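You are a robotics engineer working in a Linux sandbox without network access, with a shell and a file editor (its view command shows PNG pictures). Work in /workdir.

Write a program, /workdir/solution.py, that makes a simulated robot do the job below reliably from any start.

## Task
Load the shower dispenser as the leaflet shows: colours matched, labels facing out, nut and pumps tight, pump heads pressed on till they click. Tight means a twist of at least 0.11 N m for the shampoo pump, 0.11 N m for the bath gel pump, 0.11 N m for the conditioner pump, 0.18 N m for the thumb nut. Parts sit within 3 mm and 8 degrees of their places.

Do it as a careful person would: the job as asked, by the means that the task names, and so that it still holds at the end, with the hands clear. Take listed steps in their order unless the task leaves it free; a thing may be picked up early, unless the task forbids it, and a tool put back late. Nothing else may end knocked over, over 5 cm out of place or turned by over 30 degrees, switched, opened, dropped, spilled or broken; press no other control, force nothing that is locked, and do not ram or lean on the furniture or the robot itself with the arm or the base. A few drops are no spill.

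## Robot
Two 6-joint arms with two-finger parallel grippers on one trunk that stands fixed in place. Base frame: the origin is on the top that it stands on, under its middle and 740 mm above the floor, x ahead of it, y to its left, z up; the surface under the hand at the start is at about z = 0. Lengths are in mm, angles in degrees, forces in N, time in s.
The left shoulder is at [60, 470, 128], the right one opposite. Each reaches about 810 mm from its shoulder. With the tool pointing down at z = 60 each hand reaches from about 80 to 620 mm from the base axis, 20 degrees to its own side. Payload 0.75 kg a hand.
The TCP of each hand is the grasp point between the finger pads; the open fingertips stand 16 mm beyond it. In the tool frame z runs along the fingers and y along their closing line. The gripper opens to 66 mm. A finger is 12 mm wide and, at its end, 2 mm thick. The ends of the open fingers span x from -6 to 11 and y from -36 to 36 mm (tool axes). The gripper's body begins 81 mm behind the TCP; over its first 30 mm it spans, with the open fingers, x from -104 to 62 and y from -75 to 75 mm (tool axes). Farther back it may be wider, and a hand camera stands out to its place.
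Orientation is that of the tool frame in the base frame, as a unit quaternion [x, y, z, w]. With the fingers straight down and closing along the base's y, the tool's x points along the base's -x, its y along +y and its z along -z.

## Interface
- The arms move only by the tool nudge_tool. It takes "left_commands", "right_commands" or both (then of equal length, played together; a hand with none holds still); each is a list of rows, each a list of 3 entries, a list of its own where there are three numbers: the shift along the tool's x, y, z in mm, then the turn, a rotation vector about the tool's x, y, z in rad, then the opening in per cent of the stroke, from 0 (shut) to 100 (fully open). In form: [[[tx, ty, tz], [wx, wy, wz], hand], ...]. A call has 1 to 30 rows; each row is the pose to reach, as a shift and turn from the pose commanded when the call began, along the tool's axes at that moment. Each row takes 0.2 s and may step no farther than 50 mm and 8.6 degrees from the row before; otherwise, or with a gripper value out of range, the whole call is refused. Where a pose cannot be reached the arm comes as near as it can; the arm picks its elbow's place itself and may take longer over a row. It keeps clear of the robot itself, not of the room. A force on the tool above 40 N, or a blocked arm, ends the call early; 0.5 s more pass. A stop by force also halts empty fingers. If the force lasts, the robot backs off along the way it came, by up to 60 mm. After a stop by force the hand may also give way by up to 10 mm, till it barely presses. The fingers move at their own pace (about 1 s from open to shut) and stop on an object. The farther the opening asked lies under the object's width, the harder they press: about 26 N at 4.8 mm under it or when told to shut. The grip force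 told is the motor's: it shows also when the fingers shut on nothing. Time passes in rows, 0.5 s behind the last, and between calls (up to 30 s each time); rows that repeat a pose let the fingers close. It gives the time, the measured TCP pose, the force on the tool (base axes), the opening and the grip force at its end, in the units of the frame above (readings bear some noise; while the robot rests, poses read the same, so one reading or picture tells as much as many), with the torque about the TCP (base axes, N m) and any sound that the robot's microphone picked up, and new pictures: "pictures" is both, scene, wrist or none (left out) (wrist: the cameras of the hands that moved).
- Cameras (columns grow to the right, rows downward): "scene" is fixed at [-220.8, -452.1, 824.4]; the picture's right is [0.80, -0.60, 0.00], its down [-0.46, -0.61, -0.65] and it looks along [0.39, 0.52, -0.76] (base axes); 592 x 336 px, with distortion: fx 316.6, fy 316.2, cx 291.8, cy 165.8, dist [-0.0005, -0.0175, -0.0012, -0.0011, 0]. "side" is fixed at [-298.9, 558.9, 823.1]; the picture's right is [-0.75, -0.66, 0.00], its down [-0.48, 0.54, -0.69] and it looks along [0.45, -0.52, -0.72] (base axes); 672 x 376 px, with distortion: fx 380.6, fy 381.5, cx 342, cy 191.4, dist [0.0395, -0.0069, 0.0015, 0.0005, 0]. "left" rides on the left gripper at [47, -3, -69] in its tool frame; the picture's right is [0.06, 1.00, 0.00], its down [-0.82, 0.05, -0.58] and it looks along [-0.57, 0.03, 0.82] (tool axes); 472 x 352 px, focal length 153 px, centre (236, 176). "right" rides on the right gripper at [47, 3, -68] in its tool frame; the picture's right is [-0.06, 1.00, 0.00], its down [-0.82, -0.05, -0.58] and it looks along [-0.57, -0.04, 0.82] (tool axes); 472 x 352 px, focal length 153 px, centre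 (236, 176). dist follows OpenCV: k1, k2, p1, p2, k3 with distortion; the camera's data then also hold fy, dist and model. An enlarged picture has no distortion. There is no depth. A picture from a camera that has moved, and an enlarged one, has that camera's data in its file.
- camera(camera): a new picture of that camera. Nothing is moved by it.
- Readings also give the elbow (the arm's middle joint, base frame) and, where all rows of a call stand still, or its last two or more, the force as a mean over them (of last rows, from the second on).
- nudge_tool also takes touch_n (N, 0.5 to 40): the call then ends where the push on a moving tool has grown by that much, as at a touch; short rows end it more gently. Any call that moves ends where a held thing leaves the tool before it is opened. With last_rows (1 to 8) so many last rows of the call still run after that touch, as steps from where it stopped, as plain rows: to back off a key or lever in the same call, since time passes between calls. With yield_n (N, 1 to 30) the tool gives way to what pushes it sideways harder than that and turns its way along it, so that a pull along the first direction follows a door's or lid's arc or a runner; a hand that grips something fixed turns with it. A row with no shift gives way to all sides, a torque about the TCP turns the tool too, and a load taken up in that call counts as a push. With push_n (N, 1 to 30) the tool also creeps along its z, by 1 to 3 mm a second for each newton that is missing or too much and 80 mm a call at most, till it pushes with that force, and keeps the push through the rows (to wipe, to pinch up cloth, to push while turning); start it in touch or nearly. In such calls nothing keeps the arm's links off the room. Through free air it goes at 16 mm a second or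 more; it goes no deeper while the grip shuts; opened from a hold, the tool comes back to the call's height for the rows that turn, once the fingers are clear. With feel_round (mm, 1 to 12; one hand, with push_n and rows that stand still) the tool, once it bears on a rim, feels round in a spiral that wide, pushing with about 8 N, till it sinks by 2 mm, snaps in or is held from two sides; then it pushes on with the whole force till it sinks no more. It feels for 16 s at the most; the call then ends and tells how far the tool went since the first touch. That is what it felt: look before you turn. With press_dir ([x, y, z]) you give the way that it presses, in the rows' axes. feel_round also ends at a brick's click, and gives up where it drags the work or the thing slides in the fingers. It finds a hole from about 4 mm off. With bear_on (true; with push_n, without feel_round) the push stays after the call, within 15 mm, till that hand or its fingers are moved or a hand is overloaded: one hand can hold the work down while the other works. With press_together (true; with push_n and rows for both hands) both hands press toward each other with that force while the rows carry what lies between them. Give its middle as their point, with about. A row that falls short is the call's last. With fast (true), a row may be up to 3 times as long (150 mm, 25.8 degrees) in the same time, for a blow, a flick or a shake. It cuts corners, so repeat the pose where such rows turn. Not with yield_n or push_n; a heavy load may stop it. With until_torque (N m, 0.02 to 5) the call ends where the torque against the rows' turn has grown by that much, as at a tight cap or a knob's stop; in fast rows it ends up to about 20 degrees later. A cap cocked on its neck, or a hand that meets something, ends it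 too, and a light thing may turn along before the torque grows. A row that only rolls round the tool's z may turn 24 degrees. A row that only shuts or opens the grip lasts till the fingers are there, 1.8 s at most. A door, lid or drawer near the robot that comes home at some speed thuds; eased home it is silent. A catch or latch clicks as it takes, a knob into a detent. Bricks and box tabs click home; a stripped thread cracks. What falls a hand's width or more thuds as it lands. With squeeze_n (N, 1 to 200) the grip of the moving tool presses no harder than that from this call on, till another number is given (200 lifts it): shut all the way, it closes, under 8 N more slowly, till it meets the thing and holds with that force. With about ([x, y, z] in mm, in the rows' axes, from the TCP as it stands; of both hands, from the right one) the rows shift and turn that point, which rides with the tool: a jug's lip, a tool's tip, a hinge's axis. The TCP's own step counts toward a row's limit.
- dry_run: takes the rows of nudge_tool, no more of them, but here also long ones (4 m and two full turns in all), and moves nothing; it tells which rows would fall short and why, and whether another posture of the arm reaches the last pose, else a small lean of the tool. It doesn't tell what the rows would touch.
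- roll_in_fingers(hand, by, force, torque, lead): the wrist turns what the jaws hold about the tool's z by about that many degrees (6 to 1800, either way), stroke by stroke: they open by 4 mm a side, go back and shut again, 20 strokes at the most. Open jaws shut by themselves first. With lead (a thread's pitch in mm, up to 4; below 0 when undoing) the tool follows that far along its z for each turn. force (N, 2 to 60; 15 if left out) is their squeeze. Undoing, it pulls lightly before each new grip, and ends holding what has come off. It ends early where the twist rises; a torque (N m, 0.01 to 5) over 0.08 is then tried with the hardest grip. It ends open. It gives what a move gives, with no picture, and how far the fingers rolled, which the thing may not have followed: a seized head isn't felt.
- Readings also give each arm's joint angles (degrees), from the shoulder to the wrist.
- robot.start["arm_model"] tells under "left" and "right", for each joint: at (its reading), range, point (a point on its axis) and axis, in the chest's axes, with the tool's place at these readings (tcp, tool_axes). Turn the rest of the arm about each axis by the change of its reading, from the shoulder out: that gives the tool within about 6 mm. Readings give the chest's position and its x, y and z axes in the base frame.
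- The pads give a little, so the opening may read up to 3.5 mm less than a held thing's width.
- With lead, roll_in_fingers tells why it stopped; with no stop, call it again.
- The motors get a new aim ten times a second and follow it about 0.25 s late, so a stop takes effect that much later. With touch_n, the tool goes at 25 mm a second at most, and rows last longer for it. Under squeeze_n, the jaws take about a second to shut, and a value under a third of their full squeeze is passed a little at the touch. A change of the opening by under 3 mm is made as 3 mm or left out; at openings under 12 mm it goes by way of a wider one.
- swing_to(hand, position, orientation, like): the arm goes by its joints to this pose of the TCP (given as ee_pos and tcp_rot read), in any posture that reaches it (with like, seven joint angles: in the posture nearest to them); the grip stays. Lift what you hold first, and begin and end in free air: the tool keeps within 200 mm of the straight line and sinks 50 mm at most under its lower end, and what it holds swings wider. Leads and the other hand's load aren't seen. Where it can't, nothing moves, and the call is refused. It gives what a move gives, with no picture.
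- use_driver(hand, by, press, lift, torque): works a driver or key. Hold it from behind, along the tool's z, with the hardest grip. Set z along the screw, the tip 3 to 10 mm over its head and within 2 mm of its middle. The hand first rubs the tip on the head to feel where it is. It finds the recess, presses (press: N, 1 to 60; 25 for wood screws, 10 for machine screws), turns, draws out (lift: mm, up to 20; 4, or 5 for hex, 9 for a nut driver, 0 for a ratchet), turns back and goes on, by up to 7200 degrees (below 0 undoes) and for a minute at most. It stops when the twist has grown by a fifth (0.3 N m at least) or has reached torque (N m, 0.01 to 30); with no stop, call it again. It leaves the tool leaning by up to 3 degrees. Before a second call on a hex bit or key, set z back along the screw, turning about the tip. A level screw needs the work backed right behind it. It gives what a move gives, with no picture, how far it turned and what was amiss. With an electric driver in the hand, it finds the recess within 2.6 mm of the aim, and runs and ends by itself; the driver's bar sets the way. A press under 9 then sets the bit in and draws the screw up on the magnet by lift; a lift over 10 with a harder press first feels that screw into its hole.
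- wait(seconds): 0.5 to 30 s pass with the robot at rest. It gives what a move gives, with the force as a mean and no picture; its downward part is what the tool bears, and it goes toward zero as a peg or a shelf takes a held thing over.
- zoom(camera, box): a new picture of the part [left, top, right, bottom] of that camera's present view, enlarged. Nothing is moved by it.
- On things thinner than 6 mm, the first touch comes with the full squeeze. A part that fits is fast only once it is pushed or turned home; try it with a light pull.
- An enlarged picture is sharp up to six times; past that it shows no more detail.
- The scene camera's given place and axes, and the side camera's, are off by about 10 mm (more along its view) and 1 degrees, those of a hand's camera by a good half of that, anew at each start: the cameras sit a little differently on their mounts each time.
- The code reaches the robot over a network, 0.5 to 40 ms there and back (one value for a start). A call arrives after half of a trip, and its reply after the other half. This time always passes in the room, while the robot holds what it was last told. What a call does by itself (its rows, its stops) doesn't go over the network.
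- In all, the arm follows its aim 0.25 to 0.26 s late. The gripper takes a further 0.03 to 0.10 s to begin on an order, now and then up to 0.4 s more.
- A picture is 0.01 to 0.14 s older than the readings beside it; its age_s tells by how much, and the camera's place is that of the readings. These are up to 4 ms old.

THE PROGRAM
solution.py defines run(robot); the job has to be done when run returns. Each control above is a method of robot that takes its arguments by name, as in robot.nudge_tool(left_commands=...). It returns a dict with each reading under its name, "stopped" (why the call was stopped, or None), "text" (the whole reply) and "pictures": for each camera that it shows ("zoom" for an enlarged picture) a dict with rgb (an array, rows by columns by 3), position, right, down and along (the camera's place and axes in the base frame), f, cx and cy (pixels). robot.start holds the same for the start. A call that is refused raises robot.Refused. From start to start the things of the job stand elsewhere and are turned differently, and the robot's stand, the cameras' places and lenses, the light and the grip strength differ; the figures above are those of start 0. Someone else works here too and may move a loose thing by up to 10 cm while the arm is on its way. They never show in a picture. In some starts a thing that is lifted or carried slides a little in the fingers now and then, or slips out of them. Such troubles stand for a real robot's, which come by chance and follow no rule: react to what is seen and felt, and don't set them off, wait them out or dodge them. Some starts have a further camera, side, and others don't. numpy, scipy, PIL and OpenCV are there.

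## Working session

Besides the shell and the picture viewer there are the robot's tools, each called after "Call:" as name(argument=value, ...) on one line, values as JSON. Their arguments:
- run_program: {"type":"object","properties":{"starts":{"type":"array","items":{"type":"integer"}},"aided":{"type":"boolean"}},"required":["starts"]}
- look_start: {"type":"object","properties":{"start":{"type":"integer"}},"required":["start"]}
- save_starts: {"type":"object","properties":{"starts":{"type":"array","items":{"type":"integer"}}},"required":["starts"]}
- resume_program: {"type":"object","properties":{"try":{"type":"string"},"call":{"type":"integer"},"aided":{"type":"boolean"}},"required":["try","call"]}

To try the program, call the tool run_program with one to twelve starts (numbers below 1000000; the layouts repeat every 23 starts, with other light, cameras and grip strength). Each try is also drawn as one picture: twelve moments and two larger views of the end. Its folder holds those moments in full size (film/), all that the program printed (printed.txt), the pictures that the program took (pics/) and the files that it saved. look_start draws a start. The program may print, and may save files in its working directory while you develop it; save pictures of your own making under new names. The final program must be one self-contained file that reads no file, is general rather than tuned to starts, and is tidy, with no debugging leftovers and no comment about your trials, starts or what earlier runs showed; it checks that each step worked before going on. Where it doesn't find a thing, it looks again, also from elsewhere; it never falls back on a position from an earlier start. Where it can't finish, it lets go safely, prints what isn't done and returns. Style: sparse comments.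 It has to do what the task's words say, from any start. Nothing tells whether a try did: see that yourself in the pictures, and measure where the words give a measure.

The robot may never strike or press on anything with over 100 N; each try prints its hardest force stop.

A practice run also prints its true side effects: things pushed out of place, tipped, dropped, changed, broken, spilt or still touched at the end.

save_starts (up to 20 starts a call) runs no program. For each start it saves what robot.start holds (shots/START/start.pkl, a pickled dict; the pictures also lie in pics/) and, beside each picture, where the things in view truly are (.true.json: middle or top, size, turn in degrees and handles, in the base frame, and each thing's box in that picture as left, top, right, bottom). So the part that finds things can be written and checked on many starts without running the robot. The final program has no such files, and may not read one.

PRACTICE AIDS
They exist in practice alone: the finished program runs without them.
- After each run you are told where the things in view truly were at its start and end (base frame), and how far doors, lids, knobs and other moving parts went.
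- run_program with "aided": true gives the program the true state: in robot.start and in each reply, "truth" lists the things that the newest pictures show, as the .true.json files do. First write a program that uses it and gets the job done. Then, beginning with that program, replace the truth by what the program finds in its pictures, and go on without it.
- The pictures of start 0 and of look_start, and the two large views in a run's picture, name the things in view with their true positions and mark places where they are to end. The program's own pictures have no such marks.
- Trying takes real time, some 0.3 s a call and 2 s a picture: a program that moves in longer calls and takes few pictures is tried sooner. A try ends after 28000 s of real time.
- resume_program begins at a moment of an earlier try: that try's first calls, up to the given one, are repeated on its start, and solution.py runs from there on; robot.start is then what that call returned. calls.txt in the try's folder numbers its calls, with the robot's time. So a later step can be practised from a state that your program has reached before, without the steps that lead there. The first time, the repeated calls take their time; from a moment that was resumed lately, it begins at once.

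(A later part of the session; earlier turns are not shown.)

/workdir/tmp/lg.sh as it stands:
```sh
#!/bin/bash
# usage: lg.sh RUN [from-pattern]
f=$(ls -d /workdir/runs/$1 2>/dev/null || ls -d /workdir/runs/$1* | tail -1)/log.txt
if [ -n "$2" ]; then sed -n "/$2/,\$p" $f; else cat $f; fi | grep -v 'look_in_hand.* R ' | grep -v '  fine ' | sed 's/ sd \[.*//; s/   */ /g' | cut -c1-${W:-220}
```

View /workdir/tmp/a.png

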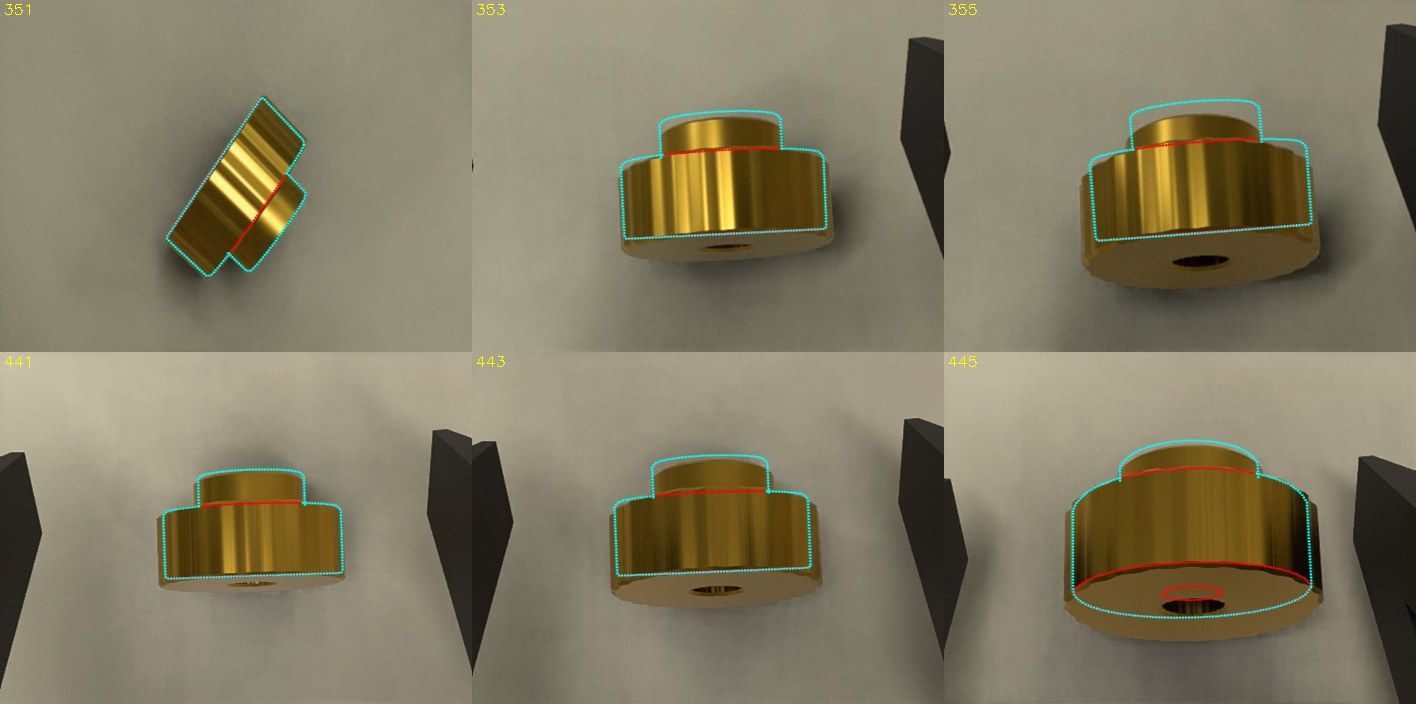

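```bash
cd /workdir; W=190 tmp/lg.sh 055_start49 | awk '$1>=1340 && $1<=1400' | grep -v fit_apart | grep -v 'note make' | grep -v '< go' | cut -c1-170 | head -12; echo; W=190 tmp/lg.sh 055_start58 | tail -42 | grep -v 'fit#' | cut -c1-150 | grep -v '\^\^' | head -32
```

```text
1340 1129.7 > make_out bath gel pump [164.5 -48. 147.5] (.., .., ..)
1340 1129.7 patches #16 bath gel pump [[165.0, -49.0, 157.0]] truth {'c': [159.0, -49.0, 95.0], 'tilt': 0, 'yaw': 37.0, 'z': [26.0, 164.0]}
1340 1129.7 < make_out True
1340 1129.7 < make_out T([162.9 -48.4 144.6] y-19 l180) mid [163. -48. 178.] truth {'c': [159.0, -49.0, 95.0], 'tilt': 0, 'yaw': 37.0, 'z': [26.0, 164.0]}
1340 1129.7 > inspect bath gel pump
1344 1135.7 fit#694 look orange R 0.61 n335 [0.5 -0.1 1.2 | -0.3 -0.4 -3.1]
1344 1135.7 > recover bath gel pump the bath gel pump is not where it was
1345 1136.6 < set_opening 65.7 -> 65.7 0N
1346 1137.8 > load bath gel pump
1346 1137.8 > bring bath gel pump
1358 1145.6 patches #17 bath gel pump [[164.0, -48.0, 147.0], [356.0, -30.0, 34.0]] truth {'c': [159.0, -49.0, 95.0], 'tilt': 0, 'yaw': 37.0, 'z': [26.0, 164.0]}
1370 1154.6 > make_out bath gel pump [164.5 -48. 147.5] (.., .., ..)

 File "/workdir/src/job.py", line 291, in bring
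 if way or not self.relay(part):
 File "/workdir/src/dev.py", line 45, in g
 try: r=f(self,*a,**k)
 File "/workdir/src/job.py", line 139, in relay
 self.set_down(way.arm, way.goal)
 File "/workdir/src/dev.py", line 45, in g
 try: r=f(self,*a,**k)
 File "/workdir/src/job.py", line 324, in set_down
 arm.settle(goal, arm.hold[:3, 3], 1.0, 2.0, 1.5, 4)
 File "/workdir/src/dev.py", line 45, in g
 try: r=f(self,*a,**k)
 File "/workdir/src/arm.py", line 271, in settle
 if not self.correct(goal, point, (side, height, angle), 1 + int(norm(e[:3]) / 15 + deg(norm(e[3:])) / 5)):
 File "/workdir/src/dev.py", line 61, in correct
 e,q0,s0,a0=s.miss(goal,point),s.motors.copy(),s.strain(),s.aim.copy(); r=_correct(s,goal,point,*a,**k)
 File "/workdir/src/arm.py", line 259, in correct
 return self.send([self.aim + (aim - self.aim) * (k + 1) / rows for k in range(rows)])
 File "/workdir/src/dev.py", line 132, in send
 return _send(s,aims,grip,**k)
 File "/workdir/src/arm.py", line 105, in send
 self.read(self.robot.nudge_tool(**self.rows(aims[k:k + 30]), **options))
 File "/workdir/src/dev.py", line 11, in g
 s.n+=1; t0=time.time(); r=f(**k); s.spent+=time.time()-t0; s.t=r.get('time_s',s.t)
Refused: row 1 steps farther than a row can; nothing moved
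```

```bash
cd /workdir; W=190 tmp/lg.sh 055_start58 | awk '$1>=100 && $1<=360' | grep -v 'fit#' | grep -v 'note make' | grep -E 'drop|make_out T|take|set_down|recover|plan_to_seat \{|!' | cut -c1-190 | head -20; echo; W=190 tmp/lg.sh 055_start71 | awk '/drop conditioner head/{f=1} f' | grep -v 'fit#' | grep -v 'note make' | grep -E 'drop|make_out T|take|set_down|recover|plan_to_seat \{|!|settle' | cut -c1-190 | head -14; echo;  W=190 tmp/lg.sh 055_start83 | awk '/drop shampoo head/{f=1} f' | grep -v 'fit_apart' | grep -v 'note make' | grep -E 'drop|make_out T|take|set_down|recover|plan_to_seat \{|!|look ' | cut -c1-190 | head -32
```

```text
 103 89.2 < plan_to_seat {3.0, left, {T([ 0. 0.5 96.3] y90 l160), 42, 8, T([0. 0. 0.] y0 l0)}, T([ 155.9 -109.9 8. ] y-1 l0)}
 103 89.2 > take left conditioner bottle {T([ 0. 0.5 96.3] y90 l160), 42, 8, T([0. 0. 0.] y0 l0)}
 124 104.3 ! nudge_tool None ['heard: thud']
 125 105.9 !! drop conditioner bottle T([334.4 129.9 145.5] y6 l1)
 125 105.9 > recover conditioner bottle the left arm was stopped: injected drop
 154 128.3 < make_out True
 154 128.3 < make_out T([331. 193.9 26.8] y142 l90) mid [292. 144. 27.] truth {'c': [293.0, 147.0, 28.0], 'tilt': 90, 'yaw': 53.0, 'z': [-2.0, 57.0]}
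 166 141.4 > recover conditioner bottle no hand can bring the conditioner bottle to its place
 181 149.9 > recover conditioner bottle no hand can bring the conditioner bottle to its place
 191 158.8 < plan_to_seat {3.9, left, {T([-0. -2.4 96. ] y90 l180), 42, 8, T([0. 0. 0.] y0 l0)}, T([156.4 -49.9 8. ] y-1 l0)}
 191 158.8 > take left bath gel bottle {T([-0. -2.4 96. ] y90 l180), 42, 8, T([0. 0. 0.] y0 l0)}
 247 195.3 < plan_to_seat {0.3, left, {T([-0. -2.4 96. ] y90 l180), 42, 8, T([0. 0. 0.] y0 l0)}, T([157. 10.1 8. ] y-1 l0)}
 247 195.3 > take left shampoo bottle {T([-0. -2.4 96. ] y90 l180), 42, 8, T([0. 0. 0.] y0 l0)}
 318 232.1 > recover conditioner bottle no hand can bring the conditioner bottle to its place
 346 243.4 < plan_to_seat {2.6, left, {T([ 0. 0.5 96.3] y90 l160), 42, 8, T([0. 0. 0.] y0 l0)}, T([ 155.9 -109.9 8. ] y-1 l0)}
 346 243.4 > take left conditioner bottle {T([ 4. -0. 77.1] y-0 l120), 42, 6, T([0. 0. 0.] y0 l0)}
 352 256.2 ! nudge_tool stopped in row 1 (left hand): the force on the tool passed its limit at 40 N (the readings ['stops so far: 1, the hardest at 40 N']
 354 257.2 ! nudge_tool stopped in row 3 (left hand): the force on the tool passed its limit at 47 N (the readings ['stops so far: 2, the hardest at 47 N']
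 354 257.2 > recover conditioner bottle the left arm was stopped: stopped in row 3 (left hand): the force on the tool passed its l

1810 1570.6 !! drop conditioner head T([ 156.7 -107.9 162.2] y0 l1)
1810 1570.6 > recover conditioner head the right arm was stopped: injected drop
1841 1604.2 < make_out True
1841 1604.2 < make_out T([105.7 -3.4 19.2] y106 l180) mid [109. -14. 9.] truth {'c': [112.0, -15.0, 11.0], 'tilt': 180, 'yaw': -74.0, 'z': [0.0, 21.0]}
1875 1621.5 < plan_to_seat {3.9, right, {T([ 0.1 -0.1 24.4] y-30 l160), 25.2, 7, T([0. 0. 0.] y0 l0)}, T([ 157. -107.5 141.6] y0 l0)}
1875 1621.5 > take right conditioner head {T([-11.3 -2.1 -0. ] y-102 l20), 46.8, 13, T([0. 0. 0.] y0 l0)}
1883 1660.3 < settle False [4.3 -0.2 0.7 | 0.0 0.0 -0.2]
1888 1664.3 < settle False [6.2 -0.8 -12.9 | 0.0 0.4 -0.2]
1891 1666.7 ! nudge_tool None []
1891 1666.7 < settle False [5.9 -9.1 -17.9 | -3.1 0.4 1.0]
1892 1668.1 ! nudge_tool stopped in row 1 (right hand): the force on the tool passed its limit at 40 N (the reading ['stops so far: 1, the hardest at 40 N']
1892 1668.1 > recover conditioner head the fingers missed the conditioner head
1922 1702.2 < make_out True
1922 1702.2 < make_out T([107.9 -0.3 19.1] y108 l180) mid [111. -10. 9.] truth {'c': [115.0, -12.0, 11.0], 'tilt': 180, 'yaw': -72.0, 'z': [0.0, 21.0]}

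1832 1526.6 !! drop shampoo head T([ 26.8 -256.8 146.9] y-23 l1)
1832 1526.6 > recover shampoo head the right arm was stopped: injected drop
1860 1549.3 < make_out True
1860 1549.3 < make_out T([ 61.2 -320.1 5.9] y-76 l77) mid [ 49. -312. 6.] truth {'c': [47.0, -313.0, 9.0], 'tilt': 77, 'yaw': -29.0, 'z': [-11.0, 29.0]}
1864 1562.5 fit#1318 look green R 0.99 n278 [-0.4 -1.1 -0.3 | -0.4 -0.1 0.0]
1865 1562.5 fit#1319 look green 0.99 n320 [0.0 -0.0 -0.0 | 0.2 0.1 -0.0]
1896 1562.5 < plan_to_seat {0.6, right, {T([ 2.1 1.2 24. ] y-150 l180), 25.2, 7, T([0. 0. 0.] y0 l0)}, T([165.6 9.1 141.6] y-1 l0)}
1896 1562.5 > take right shampoo head {T([ 0. 9.3 10.5] y-15 l90), 21, 9, T([0. 0. 0.] y0 l0)}
1900 1577.8 fit#1320 look green 0.83 n313 [-0.9 0.5 2.1 | -0.1 0.3 -0.1]
1900 1577.8 fit#1321 look green R 0.85 n311 [-0.9 0.5 2.0 | -0.0 0.3 -0.1]
1902 1578.6 fit#1322 look green 0.87 n319 [-0.3 0.0 0.2 | 0.1 -0.1 0.0]
1902 1578.6 fit#1323 look green R 0.87 n320 [-0.3 0.0 0.2 | 0.1 -0.2 0.1]
1906 1581.0 fit#1324 look green 0.67 n378 [0.4 0.2 0.4 | -0.0 0.4 -0.2]
1906 1581.0 fit#1325 look green R 0.68 n378 [0.3 0.2 0.3 | -0.0 0.4 -0.2]
1915 1587.9 > set_down right T([ 67.5 -192.7 12.6] y-46 l90)
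1950 1621.2 < make_out True
1950 1621.2 < make_out T([ 65.5 -185.4 6.2] y-41 l76) mid [ 51. -186. 6.] truth {'c': [47.0, -185.0, 9.0], 'tilt': 76, 'yaw': 2.0, 'z': [-11.0, 29.0]}
1954 1634.0 fit#1372 look green R 0.98 n310 [-0.6 -0.4 0.2 | 0.0 -0.1 0.0]
1955 1634.0 fit#1373 look green 0.98 n310 [-0.0 0.0 0.0 | 0.1 0.0 -0.0]
1960 1634.0 < plan_to_seat {1.0, right, {T([ 2.1 1.2 24. ] y-150 l180), 25.2, 7, T([0. 0. 0.] y0 l0)}, T([165.6 9.1 141.6] y-1 l0)}
1960 1634.0 > take right shampoo head {T([-9. 8.4 25.3] y-102 l147), 46.8, 12, T([0. 0. 0.] y0 l0)}
1964 1639.2 fit#1374 look green 0.87 n457 [3.6 -0.2 1.6 | -0.3 -0.1 -0.5]
1964 1639.2 fit#1375 look green R 0.85 n456 [3.6 -0.2 1.6 | -0.3 -0.1 -0.5]
1967 1640.8 fit#1376 look green 0.87 n440 [0.1 0.3 0.3 | -0.0 0.4 -0.2]
1967 1640.8 fit#1377 look green R 0.89 n441 [0.1 0.3 0.3 | -0.1 0.5 -0.2]
1970 1642.5 fit#1378 look green 0.94 n435 [0.3 0.0 0.5 | -1.5 0.9 -0.3]
1975 1647.1 > set_down right T([ 60. -240. 0.] y-1 l0)
1981 1653.5 ! nudge_tool stopped in row 3 (right hand): the force on the tool passed its limit at 46 N (the reading ['stops so far: 1, the hardest at 46 N']
1989 1660.3 fit#1383 look green R 0.09 n204 [-4.8 20.2 0.3 | 0.1 0.0 6.9]
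1989 1660.3 > recover shampoo head the shampoo head is not where it was
2015 1683.0 < make_out True
2015 1683.0 < make_out T([ 29.4 -212.1 18.2] y58 l180) mid [ 24. -221. 8.] truth {'c': [21.0, -222.0, 11.0], 'tilt': 180, 'yaw': 239.0, 'z': [0.0, 21.0]}
```

```bash
cd /workdir; ls; wc -l src/*.py; cat tmp/sub.py; cat tmp/build.py; cat tmp/wrap.py; cat tmp/wrap_drop.py
```

```text
exp
pics
runs
shots
solution.py
src
start0
tile.py
tmp
   295 src/arm.py
   103 src/calib.py
   380 src/cell.py
   157 src/dev.py
    10 src/devlog.py
    41 src/devvis.py
   116 src/find.py
   101 src/geo.py
   562 src/job.py
    35 src/kin.py
   105 src/shapes.py
   348 src/vis.py
  2253 total
def sub(f,a,b,n=1):
    f='/workdir/src/'+f if '/' not in f else f
    s=open(f).read(); assert s.count(a)==n,(f,a[:70],s.count(a)); open(f,'w').write(s.replace(a,b))
def cut(f,a,b,new):
    """replace from the start of a up to (not including) b"""
    f='/workdir/src/'+f if '/' not in f else f
    s=open(f).read(); assert s.count(a)==1,(f,a[:70],s.count(a)); i=s.index(a); k=s.index(b,i+1) if b else len(s); open(f,'w').write(s[:i]+new+s[k:])
import re,sys
out=['''"""Load the shower dispenser: bottles, yoke, thumb nut, pumps, pump heads.

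The hand cameras calibrate the arms on the dispenser's base and find the parts by fitting their shapes to the
pictures. Each part is lined up over its seat by sight, put in, and looked at again before the next one.
"""''']
for n in 'geo vis shapes arm calib find cell job'.split():
    s=open(f'/workdir/src/{n}.py').read()
    s=re.sub(r'^from (geo|vis|shapes|arm|calib|find|cell) import \*\n+','',s,flags=re.M)
    s=re.sub(r'^ *self\.note\(.*\n','',s,flags=re.M)
    s=s.replace('''    def note(self, *a):\n        pass\n\n''','').replace('dq = self.want = best[1]','dq = best[1]')
    out.append(s.strip('\n'))
s=out[0]+'\n'+'\n\n\n'.join(out[1:])+'\n'
assert 'note' not in re.sub(r'""".*?"""','',s,flags=re.S)
open(sys.argv[1] if len(sys.argv)>1 else '/workdir/solution.py','w').write(s)
compile(s,'solution.py','exec'); print(s.count('\n'),'lines')
import sys; sys.path.insert(0,'/workdir/src')
import dev
from dev import *
dev.SAVE=1; dev.FINELOG=False
def run(robot):
    main(robot)
import sys; sys.path.insert(0,'/workdir/src')
import dev
from dev import *
dev.SAVE=1; dev.FINELOG=False
def run(robot):
    rng=np.random.default_rng(int(abs(robot.start['left_ee_pos'][0]*10)))
    for n in 'shampoo','bath gel','conditioner':
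        dev.DROPS[n+' head']=[int(rng.integers(2,14))]; dev.DROPS[n+' pump']=[int(rng.integers(9,20))]
    dev.DROPS['nut']=[int(rng.integers(3,14))]; dev.DROPS['conditioner bottle']=[int(rng.integers(5,12))]
    main(robot)
```

```bash
cd /workdir; cat src/job.py
```

```text
from cell import *


# ---------------------------------------------------------------- the job

def fitting(mouth, rest, stages, side, angle, pitch=None, grip=None, twist=None, slow=None):
    """Heights over the seat where a part meets its mate and where it comes to rest; stops over the mouth; the aim's tolerance."""
    return SimpleNamespace(**locals())


FITTINGS = {
    'bottle': fitting(26.8, 0, (30, 8, 3), 0.9, 1.0),
    'yoke': fitting(20.5, 0, (28, 8, 3), 0.55, 0.4),
    'nut': fitting(10.5, 5.9, (28, 10, 3), 0.7, 1.0, pitch=1, grip=21.0, twist=0.18, slow=0.1),
    'pump': fitting(15.6, 9.6, (120, 108, 24, 3), 0.7, 1.0, pitch=3, grip=20.5, twist=0.11, slow=2.2),
    'head': fitting(12.5, 4.5, (30, 10, 3), 0.55, 1.0),
}
MATES = {'pump': 'bottle', 'head': 'pump'}
SEARCH = (0, 0), (0, 0), (1.5, 0), (-1.5, 0), (3, 0), (0, 1.2), (0, -1.2)
AFFORDABLE, ENGAGED, LAST_TWIST = 30, 100, 0.3


def fallen(T):
    return lean(T) > 45


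def lift(part, T):
    """How far a part at this pose must rise to be clear."""
    return RACK_TOP + 2 if part.sort == 'pump' and not fallen(T) else 40


class Job(Cell):
    def mate(self, part):
        return self.parts.get((MATES.get(part.sort), part.tint))

    def seat(self, part):
        """Where the part belongs, in the base's frame."""
        if part.sort == 'bottle':
            return pose([0, self.pocket[part.tint], FLOOR])
        if part.sort == 'yoke':
            holes = np.array([(0, self.pocket[t]) for t in COLOURS] + [(STUD_X, 0)])
            pegs = np.array([apply(self.parts['bottle', t].fitted, [0, 0, NECK])[:2] for t in COLOURS] + [(STUD_X, 0)])
            A = np.vstack([[[1, 0, -y], [0, 1, x]] for x, y in holes])
            x, y, turn = np.linalg.lstsq(A, (pegs - holes).ravel(), rcond=None)[0]
            return pose([x, y, FLOOR + SHOULDER], rz(turn))
        if part.sort == 'nut':
            return pose([STUD_X, 0, FLOOR + SHOULDER + 5])
        top = NECK if part.sort == 'pump' else STEM.points[:, 2].max()
        return pose(apply(self.mate(part).fitted, [0, 0, top - FITTINGS[part.sort].mouth]))

    def dispenser(self, *but):
        """The base and what is fitted on it."""
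        return [self.base] + [t for p in self.things(*but) if getattr(p, 'fitted', None) is not None for t in p.pieces()]

    # ------------------------------------------------------------ planning

    def stance(self, arm, part, T, rise, opening):
        """The cost of having the hand at this pose: nearness to obstacles, to the arm's foot and to the ends of its reach."""
        slack, P = min(arm.slack(T), arm.slack(shifted(T, rise * UP))), hand_points(round(opening))
        foot, sole = SHUNNED.distance(apply(T, P)).min(), apply(T, P)[:, 2].min() + 6 * (part.sort == 'yoke')
        if slack < 0.5 or foot < -10 or sole < -1:
            return np.inf
        gaps = np.minimum(self.room(arm, T, P, part), self.room(arm, shifted(T, 30 * UP), P, part))
        room = min(gaps[:-1].min(), *(STAND.distance(apply(T, P) + z * UP).min() for z in (70, 120, 170)))
        return ((max(0, 14 - room) / 5) ** 2 + 20 * max(0, 1.5 - min(room, sole)) + max(0, 5 - sole) + max(0, -gaps[-1]) / 12
                + max(0, 15 - foot) / 3 + 4 / (1 + slack) + (arm.ik(T)[5] / 1.6) ** 2)

    def plan(self, part, start, goals, rise, grasps, ceiling=AFFORDABLE):
        """The cheapest way from a pose of a part to one of the goals, given as (cost, pose): its arm, grasp and goal."""
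        costs = {}

        def key(arm, T):
            return arm.name, (T.round(2) + 0.0).tobytes()

        def stance(arm, T, rise, limit):
            slant = ((180 - lean(T)) / 20) ** 2
            if slant < min(limit, 11) and key(arm, T) not in costs:
                costs[key(arm, T)] = slant + self.stance(arm, part, T, rise, grasp.opening - 6)
            return costs.get(key(arm, T), np.inf)

        lowest = apply(start, part.shape.points)[:, 2].min()
        start = shifted(start, -lowest * UP) if lowest < 5 else start
        while True:
            best = SimpleNamespace(cost=ceiling, arm=None)
            for grasp, arm in itertools.product(grasps, self.arms):
                T = start @ grasp.skew @ grasp.T
                cost = grasp.cost + stance(arm, T, lift(part, start), best.cost - grasp.cost)
                if cost < best.cost:
                    cost += sum(3 for a, old in part.tried if a is arm and norm(gap(old, T) / np.repeat([20, 0.3], 3)) < 1)
                for extra, goal in goals if cost < best.cost else ():
                    total = cost + extra + stance(arm, goal @ grasp.T, rise, best.cost - cost - extra)
                    if total < best.cost:
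                        best = SimpleNamespace(cost=total, arm=arm, grasp=grasp, goal=goal, ends=(T, goal @ grasp.T))
            if best.arm is None:
                return None
            barred = next((T for T in best.ends if not best.arm.reaches(T)), None)
            if barred is None:
                return best
            costs[key(best.arm, barred)] = np.inf

    def plan_to_seat(self, part, start, ceiling=AFFORDABLE):
        fitting, seat = FITTINGS[part.sort], self.calib.base @ self.seat(part)
        goals = [(0, seat @ pose(R=rz(rad(a)))) for a in part.kind.turns]
        return self.plan(part, start, goals, fitting.mouth + fitting.stages[0], part.kind.grasps, ceiling)

    def free_spots(self, part, rests):
        """Places on the table for a part that rests in one of these ways, as (cost, pose); roomy ones near it and the base are cheapest."""
        P = np.vstack([apply(rest, part.kind.outside) for rest in rests])
        sole = np.unique((P * [1, 1, 0] / 8).round() * 8 + 3 * UP, axis=0)
        spots = []
        for *p, yaw in itertools.product(range(20, 301, 40), range(-320, 321, 40), [0], rad(range(-135, 181, 45))):
            T = pose(p, rz(heading(self.calib.base) + yaw))
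            room = min(self.gaps(apply(T, sole), part).min(), STAND.distance(apply(T, sole), 80).min() - 40)
            if room > 16:
                spots.append((max(0, 50 - room) / 8 + abs(yaw) + (norm(p - part.T[:3, 3]) + norm(p - self.calib.base[:3, 3])) / 300, T))
        spots.sort(key=lambda spot: spot[0])
        return [(cost, T @ rest) for cost, T in spots[:30] + spots[30::1 + len(spots) // 60] for rest in rests]

    def plan_relay(self, part, start, stage, ceiling=AFFORDABLE):
        """A way to a free spot from which the part can go on; at stage 0, 1, 2 it is to rest upright, on its side, upside down."""
        kind, rests = part.kind, part.kind.rests[stage]
        goals = self.free_spots(part, rests) if rests else []
        grasps = kind.steep if stage else [*kind.grasps, *kind.spare, *kind.steep * part.askew]
        for _ in range(6 if stage else 12):
            way = self.plan(part, start, goals, 40, grasps, ceiling) if goals else None
            if (way is None or self.plan_to_seat(part, way.goal, AFFORDABLE * (0.8 if stage else 0.5))
                    or stage and self.plan_relay(part, way.goal, stage - 1)):
                return way
            goals = [g for g in goals if norm(gap(g[1], way.goal) / np.repeat([90 if stage else 1, 0.1], 3)) > 1]
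        return None

    def relay(self, part):
        """Set a part down where it is a step nearer to going to its seat; False if there is no such place."""
        tipped = lean(part.T) > 30
        for ceiling, stage in itertools.product((AFFORDABLE, 3 * AFFORDABLE), range(3)) if tipped else [(AFFORDABLE, 0)]:
            way = self.plan_relay(part, part.T, stage, ceiling)
            if way:
                self.take(way.arm, part, way.grasp)
                self.set_down(way.arm, way.goal)
                if stage:
                    part.lose()
                    self.locate(part)
                return True
        return False

    # ------------------------------------------------------------ picking up

    def inspect(self, part):
        """Look at a loose part from above."""
        arm, yoke = self.nearest(part.T[:3, 3]), part.sort == 'yoke'
        top = apply(part.T, [0, 0, part.shape.points[:, 2].max()])
        self.visit(arm, top, (260 if yoke else 190) * UP)
        self.look(arm, part, 6, rough=True)
        pic = self.look(arm, part, 2.5)
        if yoke:
            spots = np.stack(np.meshgrid(*(c + np.arange(-100, 100, 3.0) for c in part.T[:2, 3]), 14.0), -1).reshape(-1, 3)
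            wood = in_view(pic, spots, self.things()) & (pic.sample(pic.mask('wood'), pic.project(spots)[None])[0] > 0.6)
            self.rest = [Patch(spots[wood, :2], 14)]
        if part.sort == 'bottle' and not fallen(part.T):
            self.find_label(arm, part)

    def label_signs(self, part, pics):
        """For each face of a bottle: its pose, how much paler its middle is than its ends, and how well it was seen."""
        spots = np.array([[(-21, y, z) for y in (-12, -4, 4, 12) for z in zs] for zs in ((44, 58, 88), (30, 34, 97))]).reshape(-1, 3)
        faces, signs, seen = [part.T @ pose(R=rz(k * np.pi / 2)) for k in range(4)], np.zeros(4), np.zeros(4)
        for (k, T), pic in itertools.product(enumerate(faces), pics):
            P = apply(T, spots)
            way = pic.eye - P.mean(0)
            weight = -T[:3, 0] @ way / norm(way) ** 2 * 300
            free = in_view(pic, P, self.things(part)).reshape(2, -1)
            if weight > 0.2 and free.mean(1).min() > 0.6:
                pale = np.log(pic.rgb[..., 1] + 4) - 0.6 * pic.mask(part.tint)
                label, band = np.average(pic.sample(pale, pic.project(P)[None]).reshape(2, -1), 1, free)
                signs[k], seen[k] = signs[k] + weight * (label - band), seen[k] + weight
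        self.note(part, signs / (seen + 0.1), seen)
        return faces, signs / (seen + 0.1), seen

    def find_label(self, arm, part):
        """Turn the bottle's frame to the face with the label."""
        pics, visits = part.shots + [arm.snap()], np.zeros(4)
        for _ in range(5):
            faces, signs, seen = self.label_signs(part, pics)
            if np.sort(signs)[-1] > 0.25 + max(0, np.sort(signs)[-2]):
                part.T = faces[signs.argmax()]
                return
            k = np.argmin(seen + visits - [0.1 * T[:3, 0] @ self.calib.base[:3, 0] for T in faces])
            visits[k] += 2
            self.visit(arm, apply(part.T, [0, 0, 70]), 190 * UP - 130 * faces[k][:3, 0])
            self.look(arm, part, 2)
            pics.append(arm.snap(part.corners()))
        raise Lost(f'the label of the {part.name} is not to be seen')

    def take(self, arm, part, grasp):
        """Come down round the part, shut the fingers and lift it clear."""
        width, pad, yoke, approach = grasp.width, grasp.pad * UP, part.sort == 'yoke', grasp.skew @ grasp.T
        part.tried.append((arm, part.T @ approach))
        self.go(arm, arm.above(part.T @ approach, 40), opening=grasp.opening)
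        for rise in (40 if part.sort == 'bottle' else 28), 6:
            self.look(arm, part, 2.5)
            goal = arm.above(part.T @ approach, rise)
            arm.must(arm.move(goal, 15))
            arm.settle(goal, side=1.5, height=2.5, angle=2, tries=3)
        self.look(arm, part, 1.5)
        goal = part.T @ approach
        if yoke:
            arm.settle(shifted(goal, 6 * UP), side=0.8, height=2)
            arm.set_opening(width + 6)
            goal = goal @ pose([0, 0, min(0, apply(goal, hand_points(round(width + 6)))[:, 2].min() - part.corners()[:, 2].min() + 1)])
        arm.must(arm.move(goal, 6))
        arm.settle(goal, pad, side=0.7, height=0.8, tries=5)
        arm.set_opening(0)
        if abs(arm.opening - width + 1.5) > 4:
            raise Lost(f'the fingers missed the {part.name}')
        hold = inv(arm.T) @ part.T
        centring = gap(inv(grasp.T), hold) * [0, 1, 0, 1, 0, len(part.kind.turns) == 1]
        arm.held, arm.grasp, arm.hold = part, grasp, motion(-centring, pad) @ hold
        arm.hold[1, 3] -= apply(arm.hold @ grasp.T, pad)[1]
        arm.must(arm.move(arm.above(arm.T, lift(part, part.T)), 15))
        self.look_in_hand(arm, [arm.snap(part.focus(arm.T @ arm.hold), 14)])

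    def look_in_hand(self, arm, pics, others=()):
        """Measure how the held part sits in the fingers."""
        part, tool = arm.held, pics[0].tool
        axes = np.kron(np.eye(2), tool[:3, :3])
        pieces, pivot = part.pieces(tool @ arm.hold), apply(tool, [0, 0, arm.grasp.pad])
        swing = 0.15 if part.sort == 'nut' and lean(arm.grasp.T) > 150 else 1
        near, wide = (axes @ np.diag(np.square([x, 1, z, *rad(turns)])) @ axes.T
                      for x, z, turns in ((1, 1, (0.5, swing, 0.6)), (3, 6, (2, 7 * swing, 4))))
        found = refit(pieces, pics, near, wide, pivot, [pics[0].fingers, *others])
        if found.share < 0.45 or arm.opening < arm.grasp.width - 6:
            raise Lost(f'the {part.name} has slipped')
        arm.hold = inv(tool) @ found.move @ tool @ arm.hold

    # ------------------------------------------------------------ putting in place

    def home(self, arm):
        """Look at the held part and the dispenser together; gives the tool's pose with the part on its seat."""
        part, mate, group = arm.held, self.mate(arm.held), self.dispenser()
        mouth = apply(self.calib.base @ self.seat(part), FITTINGS[part.sort].mouth * UP)
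        held = Thing(part.shape, arm.T @ arm.hold)
        pics = [arm.snap(np.vstack([t.corners() for t in group])), arm.snap(part.focus(held.T))]
        if part.sort != 'yoke':
            pics.append(arm.snap(mouth + ring(26, 0, n=8)))
        self.look_in_hand(arm, pics[1:] if part.sort != 'yoke' else pics, [mate.at(arm.drift @ mate.T)] if part.sort == 'pump' else [])
        held.T = pics[0].tool @ arm.hold
        cov = 3 * self.calib.doubt(pics[0], mouth, base=True) + spread(1, 1.5, 0.4, 0.3)
        found = refit([t.at(arm.drift @ t.T) for t in group], pics[::2], cov, cov + spread(3, 3, 0.7, 0.5), mouth, [pics[0].fingers, held])
        if found.share < 0.45:
            raise Trouble(f'the place for the {part.name} is not to be made out')
        arm.drift = found.move @ arm.drift
        if mate:
            T, others = arm.drift @ mate.T, [t.at(arm.drift @ t.T) for t in self.dispenser(mate)]
            found = fit(mate.pieces(T), pics[2:], spread(0.4, 0.02, 0.02, 0.5), mouth, [pics[0].fingers, held] + others)
            if found.share > 0.6 and found.count > 100:
                mate.fitted = inv(arm.drift @ self.calib.base) @ found.move @ T
        return arm.drift @ self.calib.base @ self.seat(part) @ arm.turn @ inv(arm.hold)

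    def line_up(self, arm, stages, aside):
        """Bring the held part to just above its mouth; gives the tool's pose with the part on its seat."""
        fitting, home = FITTINGS[arm.held.sort], shifted(self.home(arm), aside)
        for stage in stages:
            rise, slack = (fitting.mouth + stage) * UP, 1 if stage == stages[-1] else 1.5
            for _ in range(4):
                tip = arm.hold[:3, 3]
                if abs(arm.miss(shifted(home, rise), tip)[2]) > 3:
                    arm.must(arm.move(shifted(home, rise), 12))
                arm.settle(shifted(home, rise), tip, 0.8 * slack * fitting.side, 1.2 * slack ** 2, slack * fitting.angle)
                home = shifted(self.home(arm), aside)
                miss = arm.miss(shifted(home, rise), tip)
                if norm(miss[:2]) < slack * fitting.side and deg(norm(miss[3:])) < 1.5 * slack * fitting.angle:
                    break
        return home

    def slide_in(self, arm, home):
        """Lower the held part through its mouth till it rests; False if it catches on the way."""
        fitting = FITTINGS[arm.held.sort]
        for rise in np.linspace(fitting.mouth, fitting.rest - 1.5, 3 + int((fitting.mouth - fitting.rest) / 9))[1:]:
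            arm.must(arm.move(shifted(home, rise * UP), 4))
            height = -arm.miss(home, arm.hold[:3, 3])[2]
            self.note(arm.held, rise, height)
            if height > max(rise + 4.5, fitting.rest + min(6, 0.6 * (fitting.mouth - fitting.rest))):
                return False
        return True

    def bring(self, part):
        """Fetch a part and lower it onto its mate; gives the arm and the tool's pose with the part on its seat."""
        self.locate(part)
        for _ in range(5):
            self.inspect(part)
            way = self.plan_to_seat(part, part.T)
            if way or not self.relay(part):
                break
        way, fitting = way or self.plan_to_seat(part, part.T, 3 * AFFORDABLE), FITTINGS[part.sort]
        if way is None:
            raise Trouble(f'no hand can bring the {part.name} to its place')
        arm, arm.turn = way.arm, inv(self.calib.base @ self.seat(part)) @ way.goal
        self.take(arm, part, way.grasp)
        self.go(arm, shifted(self.calib.base @ self.seat(part) @ arm.turn @ inv(arm.hold), (fitting.mouth + fitting.stages[0]) * UP))
        arm.drift, arm.heard, stages = pose(), '', fitting.stages[1:]
        for farther, left in SEARCH:
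            home = self.line_up(arm, stages, rz(heading(arm.T)) @ [-farther, left, 0])
            if self.slide_in(arm, home):
                return arm, home
            arm.must(arm.move(shifted(home, (fitting.mouth + 8) * UP), 6))
            stages = stages[-1:]
        raise Trouble(f'the {part.name} does not go in')

    def let_go(self, arm, rise=45):
        part = arm.held
        arm.rest_at(arm.T)
        arm.set_opening(arm.grasp.width + 8)
        part.T, part.shots, arm.held = arm.T @ arm.hold, [], None
        arm.must(arm.move(shifted(arm.T, rise * UP), 15))

    def set_down(self, arm, T):
        """Put the held part at this pose on the table, or hang it in the rack."""
        part = arm.held
        self.go(arm, shifted(T @ inv(arm.hold), lift(part, T) * UP))
        with contextlib.suppress(Lost):
            self.look_in_hand(arm, [arm.snap(part.focus(arm.T @ arm.hold), 14)])
        for rise in lift(part, T), 5:
            goal = shifted(T @ inv(arm.hold), rise * UP)
            if arm.move(goal, 12):
                arm.settle(goal, arm.hold[:3, 3], 1.0, 2.0, 1.5, 4)
        if not arm.lost:
            arm.move(shifted(goal, -7 * UP), 3)
        self.let_go(arm)
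        part.T = T

    # ------------------------------------------------------------ checking

    def view(self, arm, part):
        """A close picture of a part on the dispenser, with its camera placed by the rest of the dispenser."""
        group, pivot = self.dispenser(part), apply(part.T, part.kind.shape.points.mean(0))
        pics = [arm.snap(np.vstack([t.corners() for t in group])), arm.snap(part.focus(), 10)]
        cov = 3 * self.calib.doubt(pics[0], pivot, base=True) + spread(0.7, 1, 0.3, 0.2)
        found = refit(group, pics, cov, cov + spread(3, 3, 0.7, 0.5), pivot, [pics[0].fingers, part])
        arm.drift = found.move if found.share > 0.45 else pose()
        pics[1].T, pics[1].fingers.T = inv(arm.drift) @ pics[1].T, inv(arm.drift) @ pics[1].fingers.T
        return pics[1]

    def measure(self, arm, part, rise):
        """Look at a part on the dispenser from above and from the front; gives its pose in the base's frame."""
        part.fitted = shifted(self.seat(part), rise * UP)
        others, turn = self.dispenser(part), 0.1 if len(part.kind.turns) > 1 else 2
        part.shots = [self.view(arm, part)]
        self.visit(arm, apply(part.T, [0, 0, part.kind.shape.points[:, 2].mean()]), self.calib.base[:3, :3] @ [-105, 0, 150])
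        part.shots.append(self.view(arm, part))
        found = refit(part.pieces(), part.shots, spread(1, 2, 1, turn), spread(3, 6, 5, 3 * turn), None, others)
        self.note(part, found.share, *np.split(gap(inv(self.calib.base) @ found.move @ part.T, self.seat(part)) * [1, 1, 1, 57, 57, 57], 2))
        if found.share < 0.45 or any(part.lacks_spout(found.move @ part.T, pic, others) for pic in part.shots):
            raise (Trouble if part.turned > ENGAGED else Lost)(f'the {part.name} is not to be seen on the dispenser')
        return inv(self.calib.base) @ found.move @ part.T

    def check(self, arm, part, rise=0.0, play=2.2):
        """Note a part as fitted if it is so high over its seat."""
        T = self.measure(arm, part, rise)
        miss = gap(T, part.fitted)
        if part.turned < ENGAGED and (norm(miss[:2]) > 5 or abs(miss[2]) > play or deg(norm(miss[3:])) > 6):
            part.fitted, part.T = None, self.calib.base @ T
            raise Trouble(f'the {part.name} is not on its seat')
        if part.sort == 'bottle':
            _, signs, seen = self.label_signs(part, part.shots)
            if seen[0] and signs[0] < 0.05:
                part.fitted = None
                raise Trouble(f'the label of the {part.name} does not face out')
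        part.fitted = upright(T, part.fitted[2, 3])

    # ------------------------------------------------------------ screwing and pressing

    def height(self, part):
        """How far over its seat a threaded part stands, by the count of its turns."""
        thread = FITTINGS[part.sort]
        return max(0, thread.rest - thread.pitch * part.turned / 360) if thread.pitch else 0

    def screw_grip(self, arm, part, frame=pose()):
        p = apply(frame @ self.calib.base @ upright(part.fitted, self.seat(part)[2, 3]), (FITTINGS[part.sort].grip + self.height(part)) * UP)
        return pose(p, frame[:3, :3] @ down(arm.bearing(p)))

    def regrip(self, arm, part, angle):
        """Open, wind the wrist to the angle and take the part afresh."""
        grip = self.screw_grip(arm, part, arm.drift)
        arm.set_opening(part.kind.width + 12)
        arm.reset_aim()
        arm.must(arm.rest_at(grip) and arm.roll(angle))
        arm.set_opening(0)
        if abs(arm.opening - part.kind.width + 1) > 3:
            raise Trouble(f'the fingers missed the {part.name}')
        return grip

    def bear(self, arm, limit, twist):
        """Turn on little by little, up to the limit; True once the wrist bears the twist."""
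        angle = arm.rolled + 1
        while arm.twist < twist:
            angle += 5 if arm.twist < 0.12 else 3
            if angle > min(limit, 170) or not arm.roll(angle):
                return False
            self.note(arm.held, angle)
        return True

    def draw_up(self, arm, part):
        """Turn a part that is near its seat; True if it comes tight.

        A thread can bind short of the seat, and runs on when eased and borne on from another side. So it must
        stall from three sides, and gets its last twist at the farthest of the stalls."""
        firm, q, farthest, stalls = max(0.21, FITTINGS[part.sort].twist + 0.06), arm.q, -np.inf, 0
        for k in range(12):
            if arm.lost or not (arm.push(q, rz(2.1 * k) @ [0, -8, -1]) and self.bear(arm, 160, firm)):
                break
            stalls, farthest = 1 if arm.rolled > farthest + 12 else stalls + 1, max(farthest, arm.rolled)
            self.note(part, k, arm.rolled)
            if stalls < 3 or arm.rolled < farthest - stalls:
                arm.roll(max(-168, arm.rolled - 7))
            elif self.bear(arm, arm.rolled + 18, LAST_TWIST) or arm.twist > 0.9 * firm:
                return True
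        return False

    def stroke(self, arm, part):
        """Take the part afresh and turn it as far as the wrist goes; True if it comes tight."""
        thread, grip, start = FITTINGS[part.sort], self.regrip(arm, part, -135), arm.rolled
        brisk, tight = min(160, start + 360 * (self.height(part) - thread.slow) / thread.pitch), False
        if brisk > start + 20 and not part.stiff:
            arm.rest_at(shifted(grip, -(2 + thread.pitch / 2) * UP))
            part.stiff = not arm.roll(brisk, 20, until_torque=0.13)
        if arm.rolled < 140 and not arm.lost:
            tight = self.draw_up(arm, part)
        part.turned += max(0, arm.rolled - start)
        self.note(part, tight, part.turned)
        if not arm.lost:
            arm.rest_at(self.screw_grip(arm, part, arm.drift))
        return tight

    def screw(self, part):
        """Turn a part that sits on its thread; gives the arm, and whether the part came tight."""
        thread = FITTINGS[part.sort]
        arm = min(self.arms, key=lambda a: self.stance(a, part, self.screw_grip(a, part), 45, part.kind.width + 10) - 0.2 * (a is self.active))
        for rise in 45, 12:
            self.go(arm, shifted(self.screw_grip(arm, part), rise * UP), opening=part.kind.width + 10)
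            self.view(arm, part)
        grip, part.stiff = self.screw_grip(arm, part, arm.drift), False
        arm.settle(shifted(grip, 12 * UP), side=1, height=2, tries=4)
        arm.must(arm.move(grip, 6))
        arm.settle(grip, side=0.6, angle=1)
        tight = any(self.stroke(arm, part) for _ in range(int(1.25 * thread.rest / thread.pitch) + 4))
        arm.set_opening(part.kind.width + 12)
        arm.must(arm.move(shifted(arm.T, 45 * UP), 15))
        return arm, tight

    def tighten(self, part):
        """Screw a part down and see that it is."""
        thread, seat = FITTINGS[part.sort], self.seat(part)
        for allowed in 1.2, 1.6, 2.0:
            arm, tight = self.screw(part)
            T = self.measure(arm, part, self.height(part) if tight else thread.rest)
            height = T[2, 3] - seat[2, 3]
            part.turned, part.fitted = 360 * max(0, thread.rest - height) / thread.pitch, upright(T, seat[2, 3])
            if height > thread.rest - 1:
                part.fitted, part.T, part.turned = None, self.calib.base @ T, 0.0
                raise Trouble(f'the {part.name} does not take its thread')
            if tight and height < allowed:
                return
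        raise Trouble(f'the {part.name} is not tight')

    def press(self, arm, home):
        """Push the held head down, harder and harder, till it clicks."""
        q, tip = arm.ik(shifted(home, UP)), arm.hold[:3, 3]
        for force in range(3, 28, 3):
            clicked = 'snap' in arm.heard
            arm.send([arm.lean_on(q, -force * UP, tip)] * 2)
            self.note(arm.held, force, -arm.miss(home, tip)[2])
            if clicked:
                break
        return 'snap' in arm.heard

    # ------------------------------------------------------------ the steps

    def load(self, part):
        arm, clicked = self.active, True
        if part.fitted is None:
            arm, home = self.bring(part)
            clicked = part.sort != 'head' or self.press(arm, home)
            self.let_go(arm, 70 if part.sort in ('bottle', 'yoke') else 45)
        self.check(arm, part, self.height(part), 2.2 if clicked else 1.0)
        if FITTINGS[part.sort].pitch:
            self.tighten(part)

    def recover(self, part, trouble):
        """Get the hand free after a mishap."""
        arm = self.active
        if arm and arm.held:
            arm.set_opening(0)
            if arm.opening > 3:
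                arm.move(shifted(arm.T, 40 * UP), 15)
                return self.set_down(arm, part.T)
            part.T, arm.held = arm.T @ arm.hold, None
            part.lose()
        if isinstance(trouble, Lost):
            part.lose()
        if arm:
            arm.set_opening(max(arm.opening, part.kind.width + 12))
            arm.move(arm.raised(arm.T, arm.T[2, 3] + 45), 15)

    def do(self, part):
        """Fit a part, starting afresh after a mishap; False, with the hand free, after the third."""
        trouble = None
        for mishaps in range(7):
            try:
                if trouble:
                    self.recover(part, trouble)
                if mishaps < 3:
                    self.load(part)
                return mishaps < 3
            except Trouble as new:
                print(new)
                trouble = new
        raise trouble

    def work_off(self, left):
        """Empty the list of parts; one that fails waits for the others of its kind, which may stand in its way."""
        failed = []
        while left:
            part = left[0]
            if not self.do(part):
                failed.append(part)
                if failed.count(part) == 3:
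                    raise Trouble(f'the {part.name} could not be fitted')
                left.insert(sum(p.sort == part.sort for p in left), part)
            left.pop(0)

    def steps(self):
        """The parts in the leaflet's order; of a kind, the one that goes farthest first."""
        order = []
        for sort in FITTINGS:
            parts = [p for p in self.parts.values() if p.sort == sort]
            arm = self.nearest(np.mean([p.T[:3, 3] for p in parts if p.T is not None] or [np.zeros(3)], 0))
            order += sorted(parts, key=lambda p: -norm(apply(self.calib.base, [0, self.pocket.get(p.tint, 0), 0]) - arm.shoulder))
        return order

    def note(self, *a):
        pass

    def withdraw(self):
        """Put down what is still held and take the hand clear."""
        arm = self.active
        for step in lambda: arm.held and self.recover(arm.held, None), lambda: self.park(arm):
            try:
                arm and step()
            except (Trouble, self.robot.Refused) as trouble:
                print(trouble)


def run(robot):
    job = Job(robot)
    left = list(job.parts.values())
    try:
        job.survey()
        left = job.steps()
        job.work_off(left)
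    except (Trouble, robot.Refused) as trouble:
        print(trouble)
    job.withdraw()
    print('Not done: ' + ', '.join(part.name for part in left) if left else 'The dispenser is loaded.')
```

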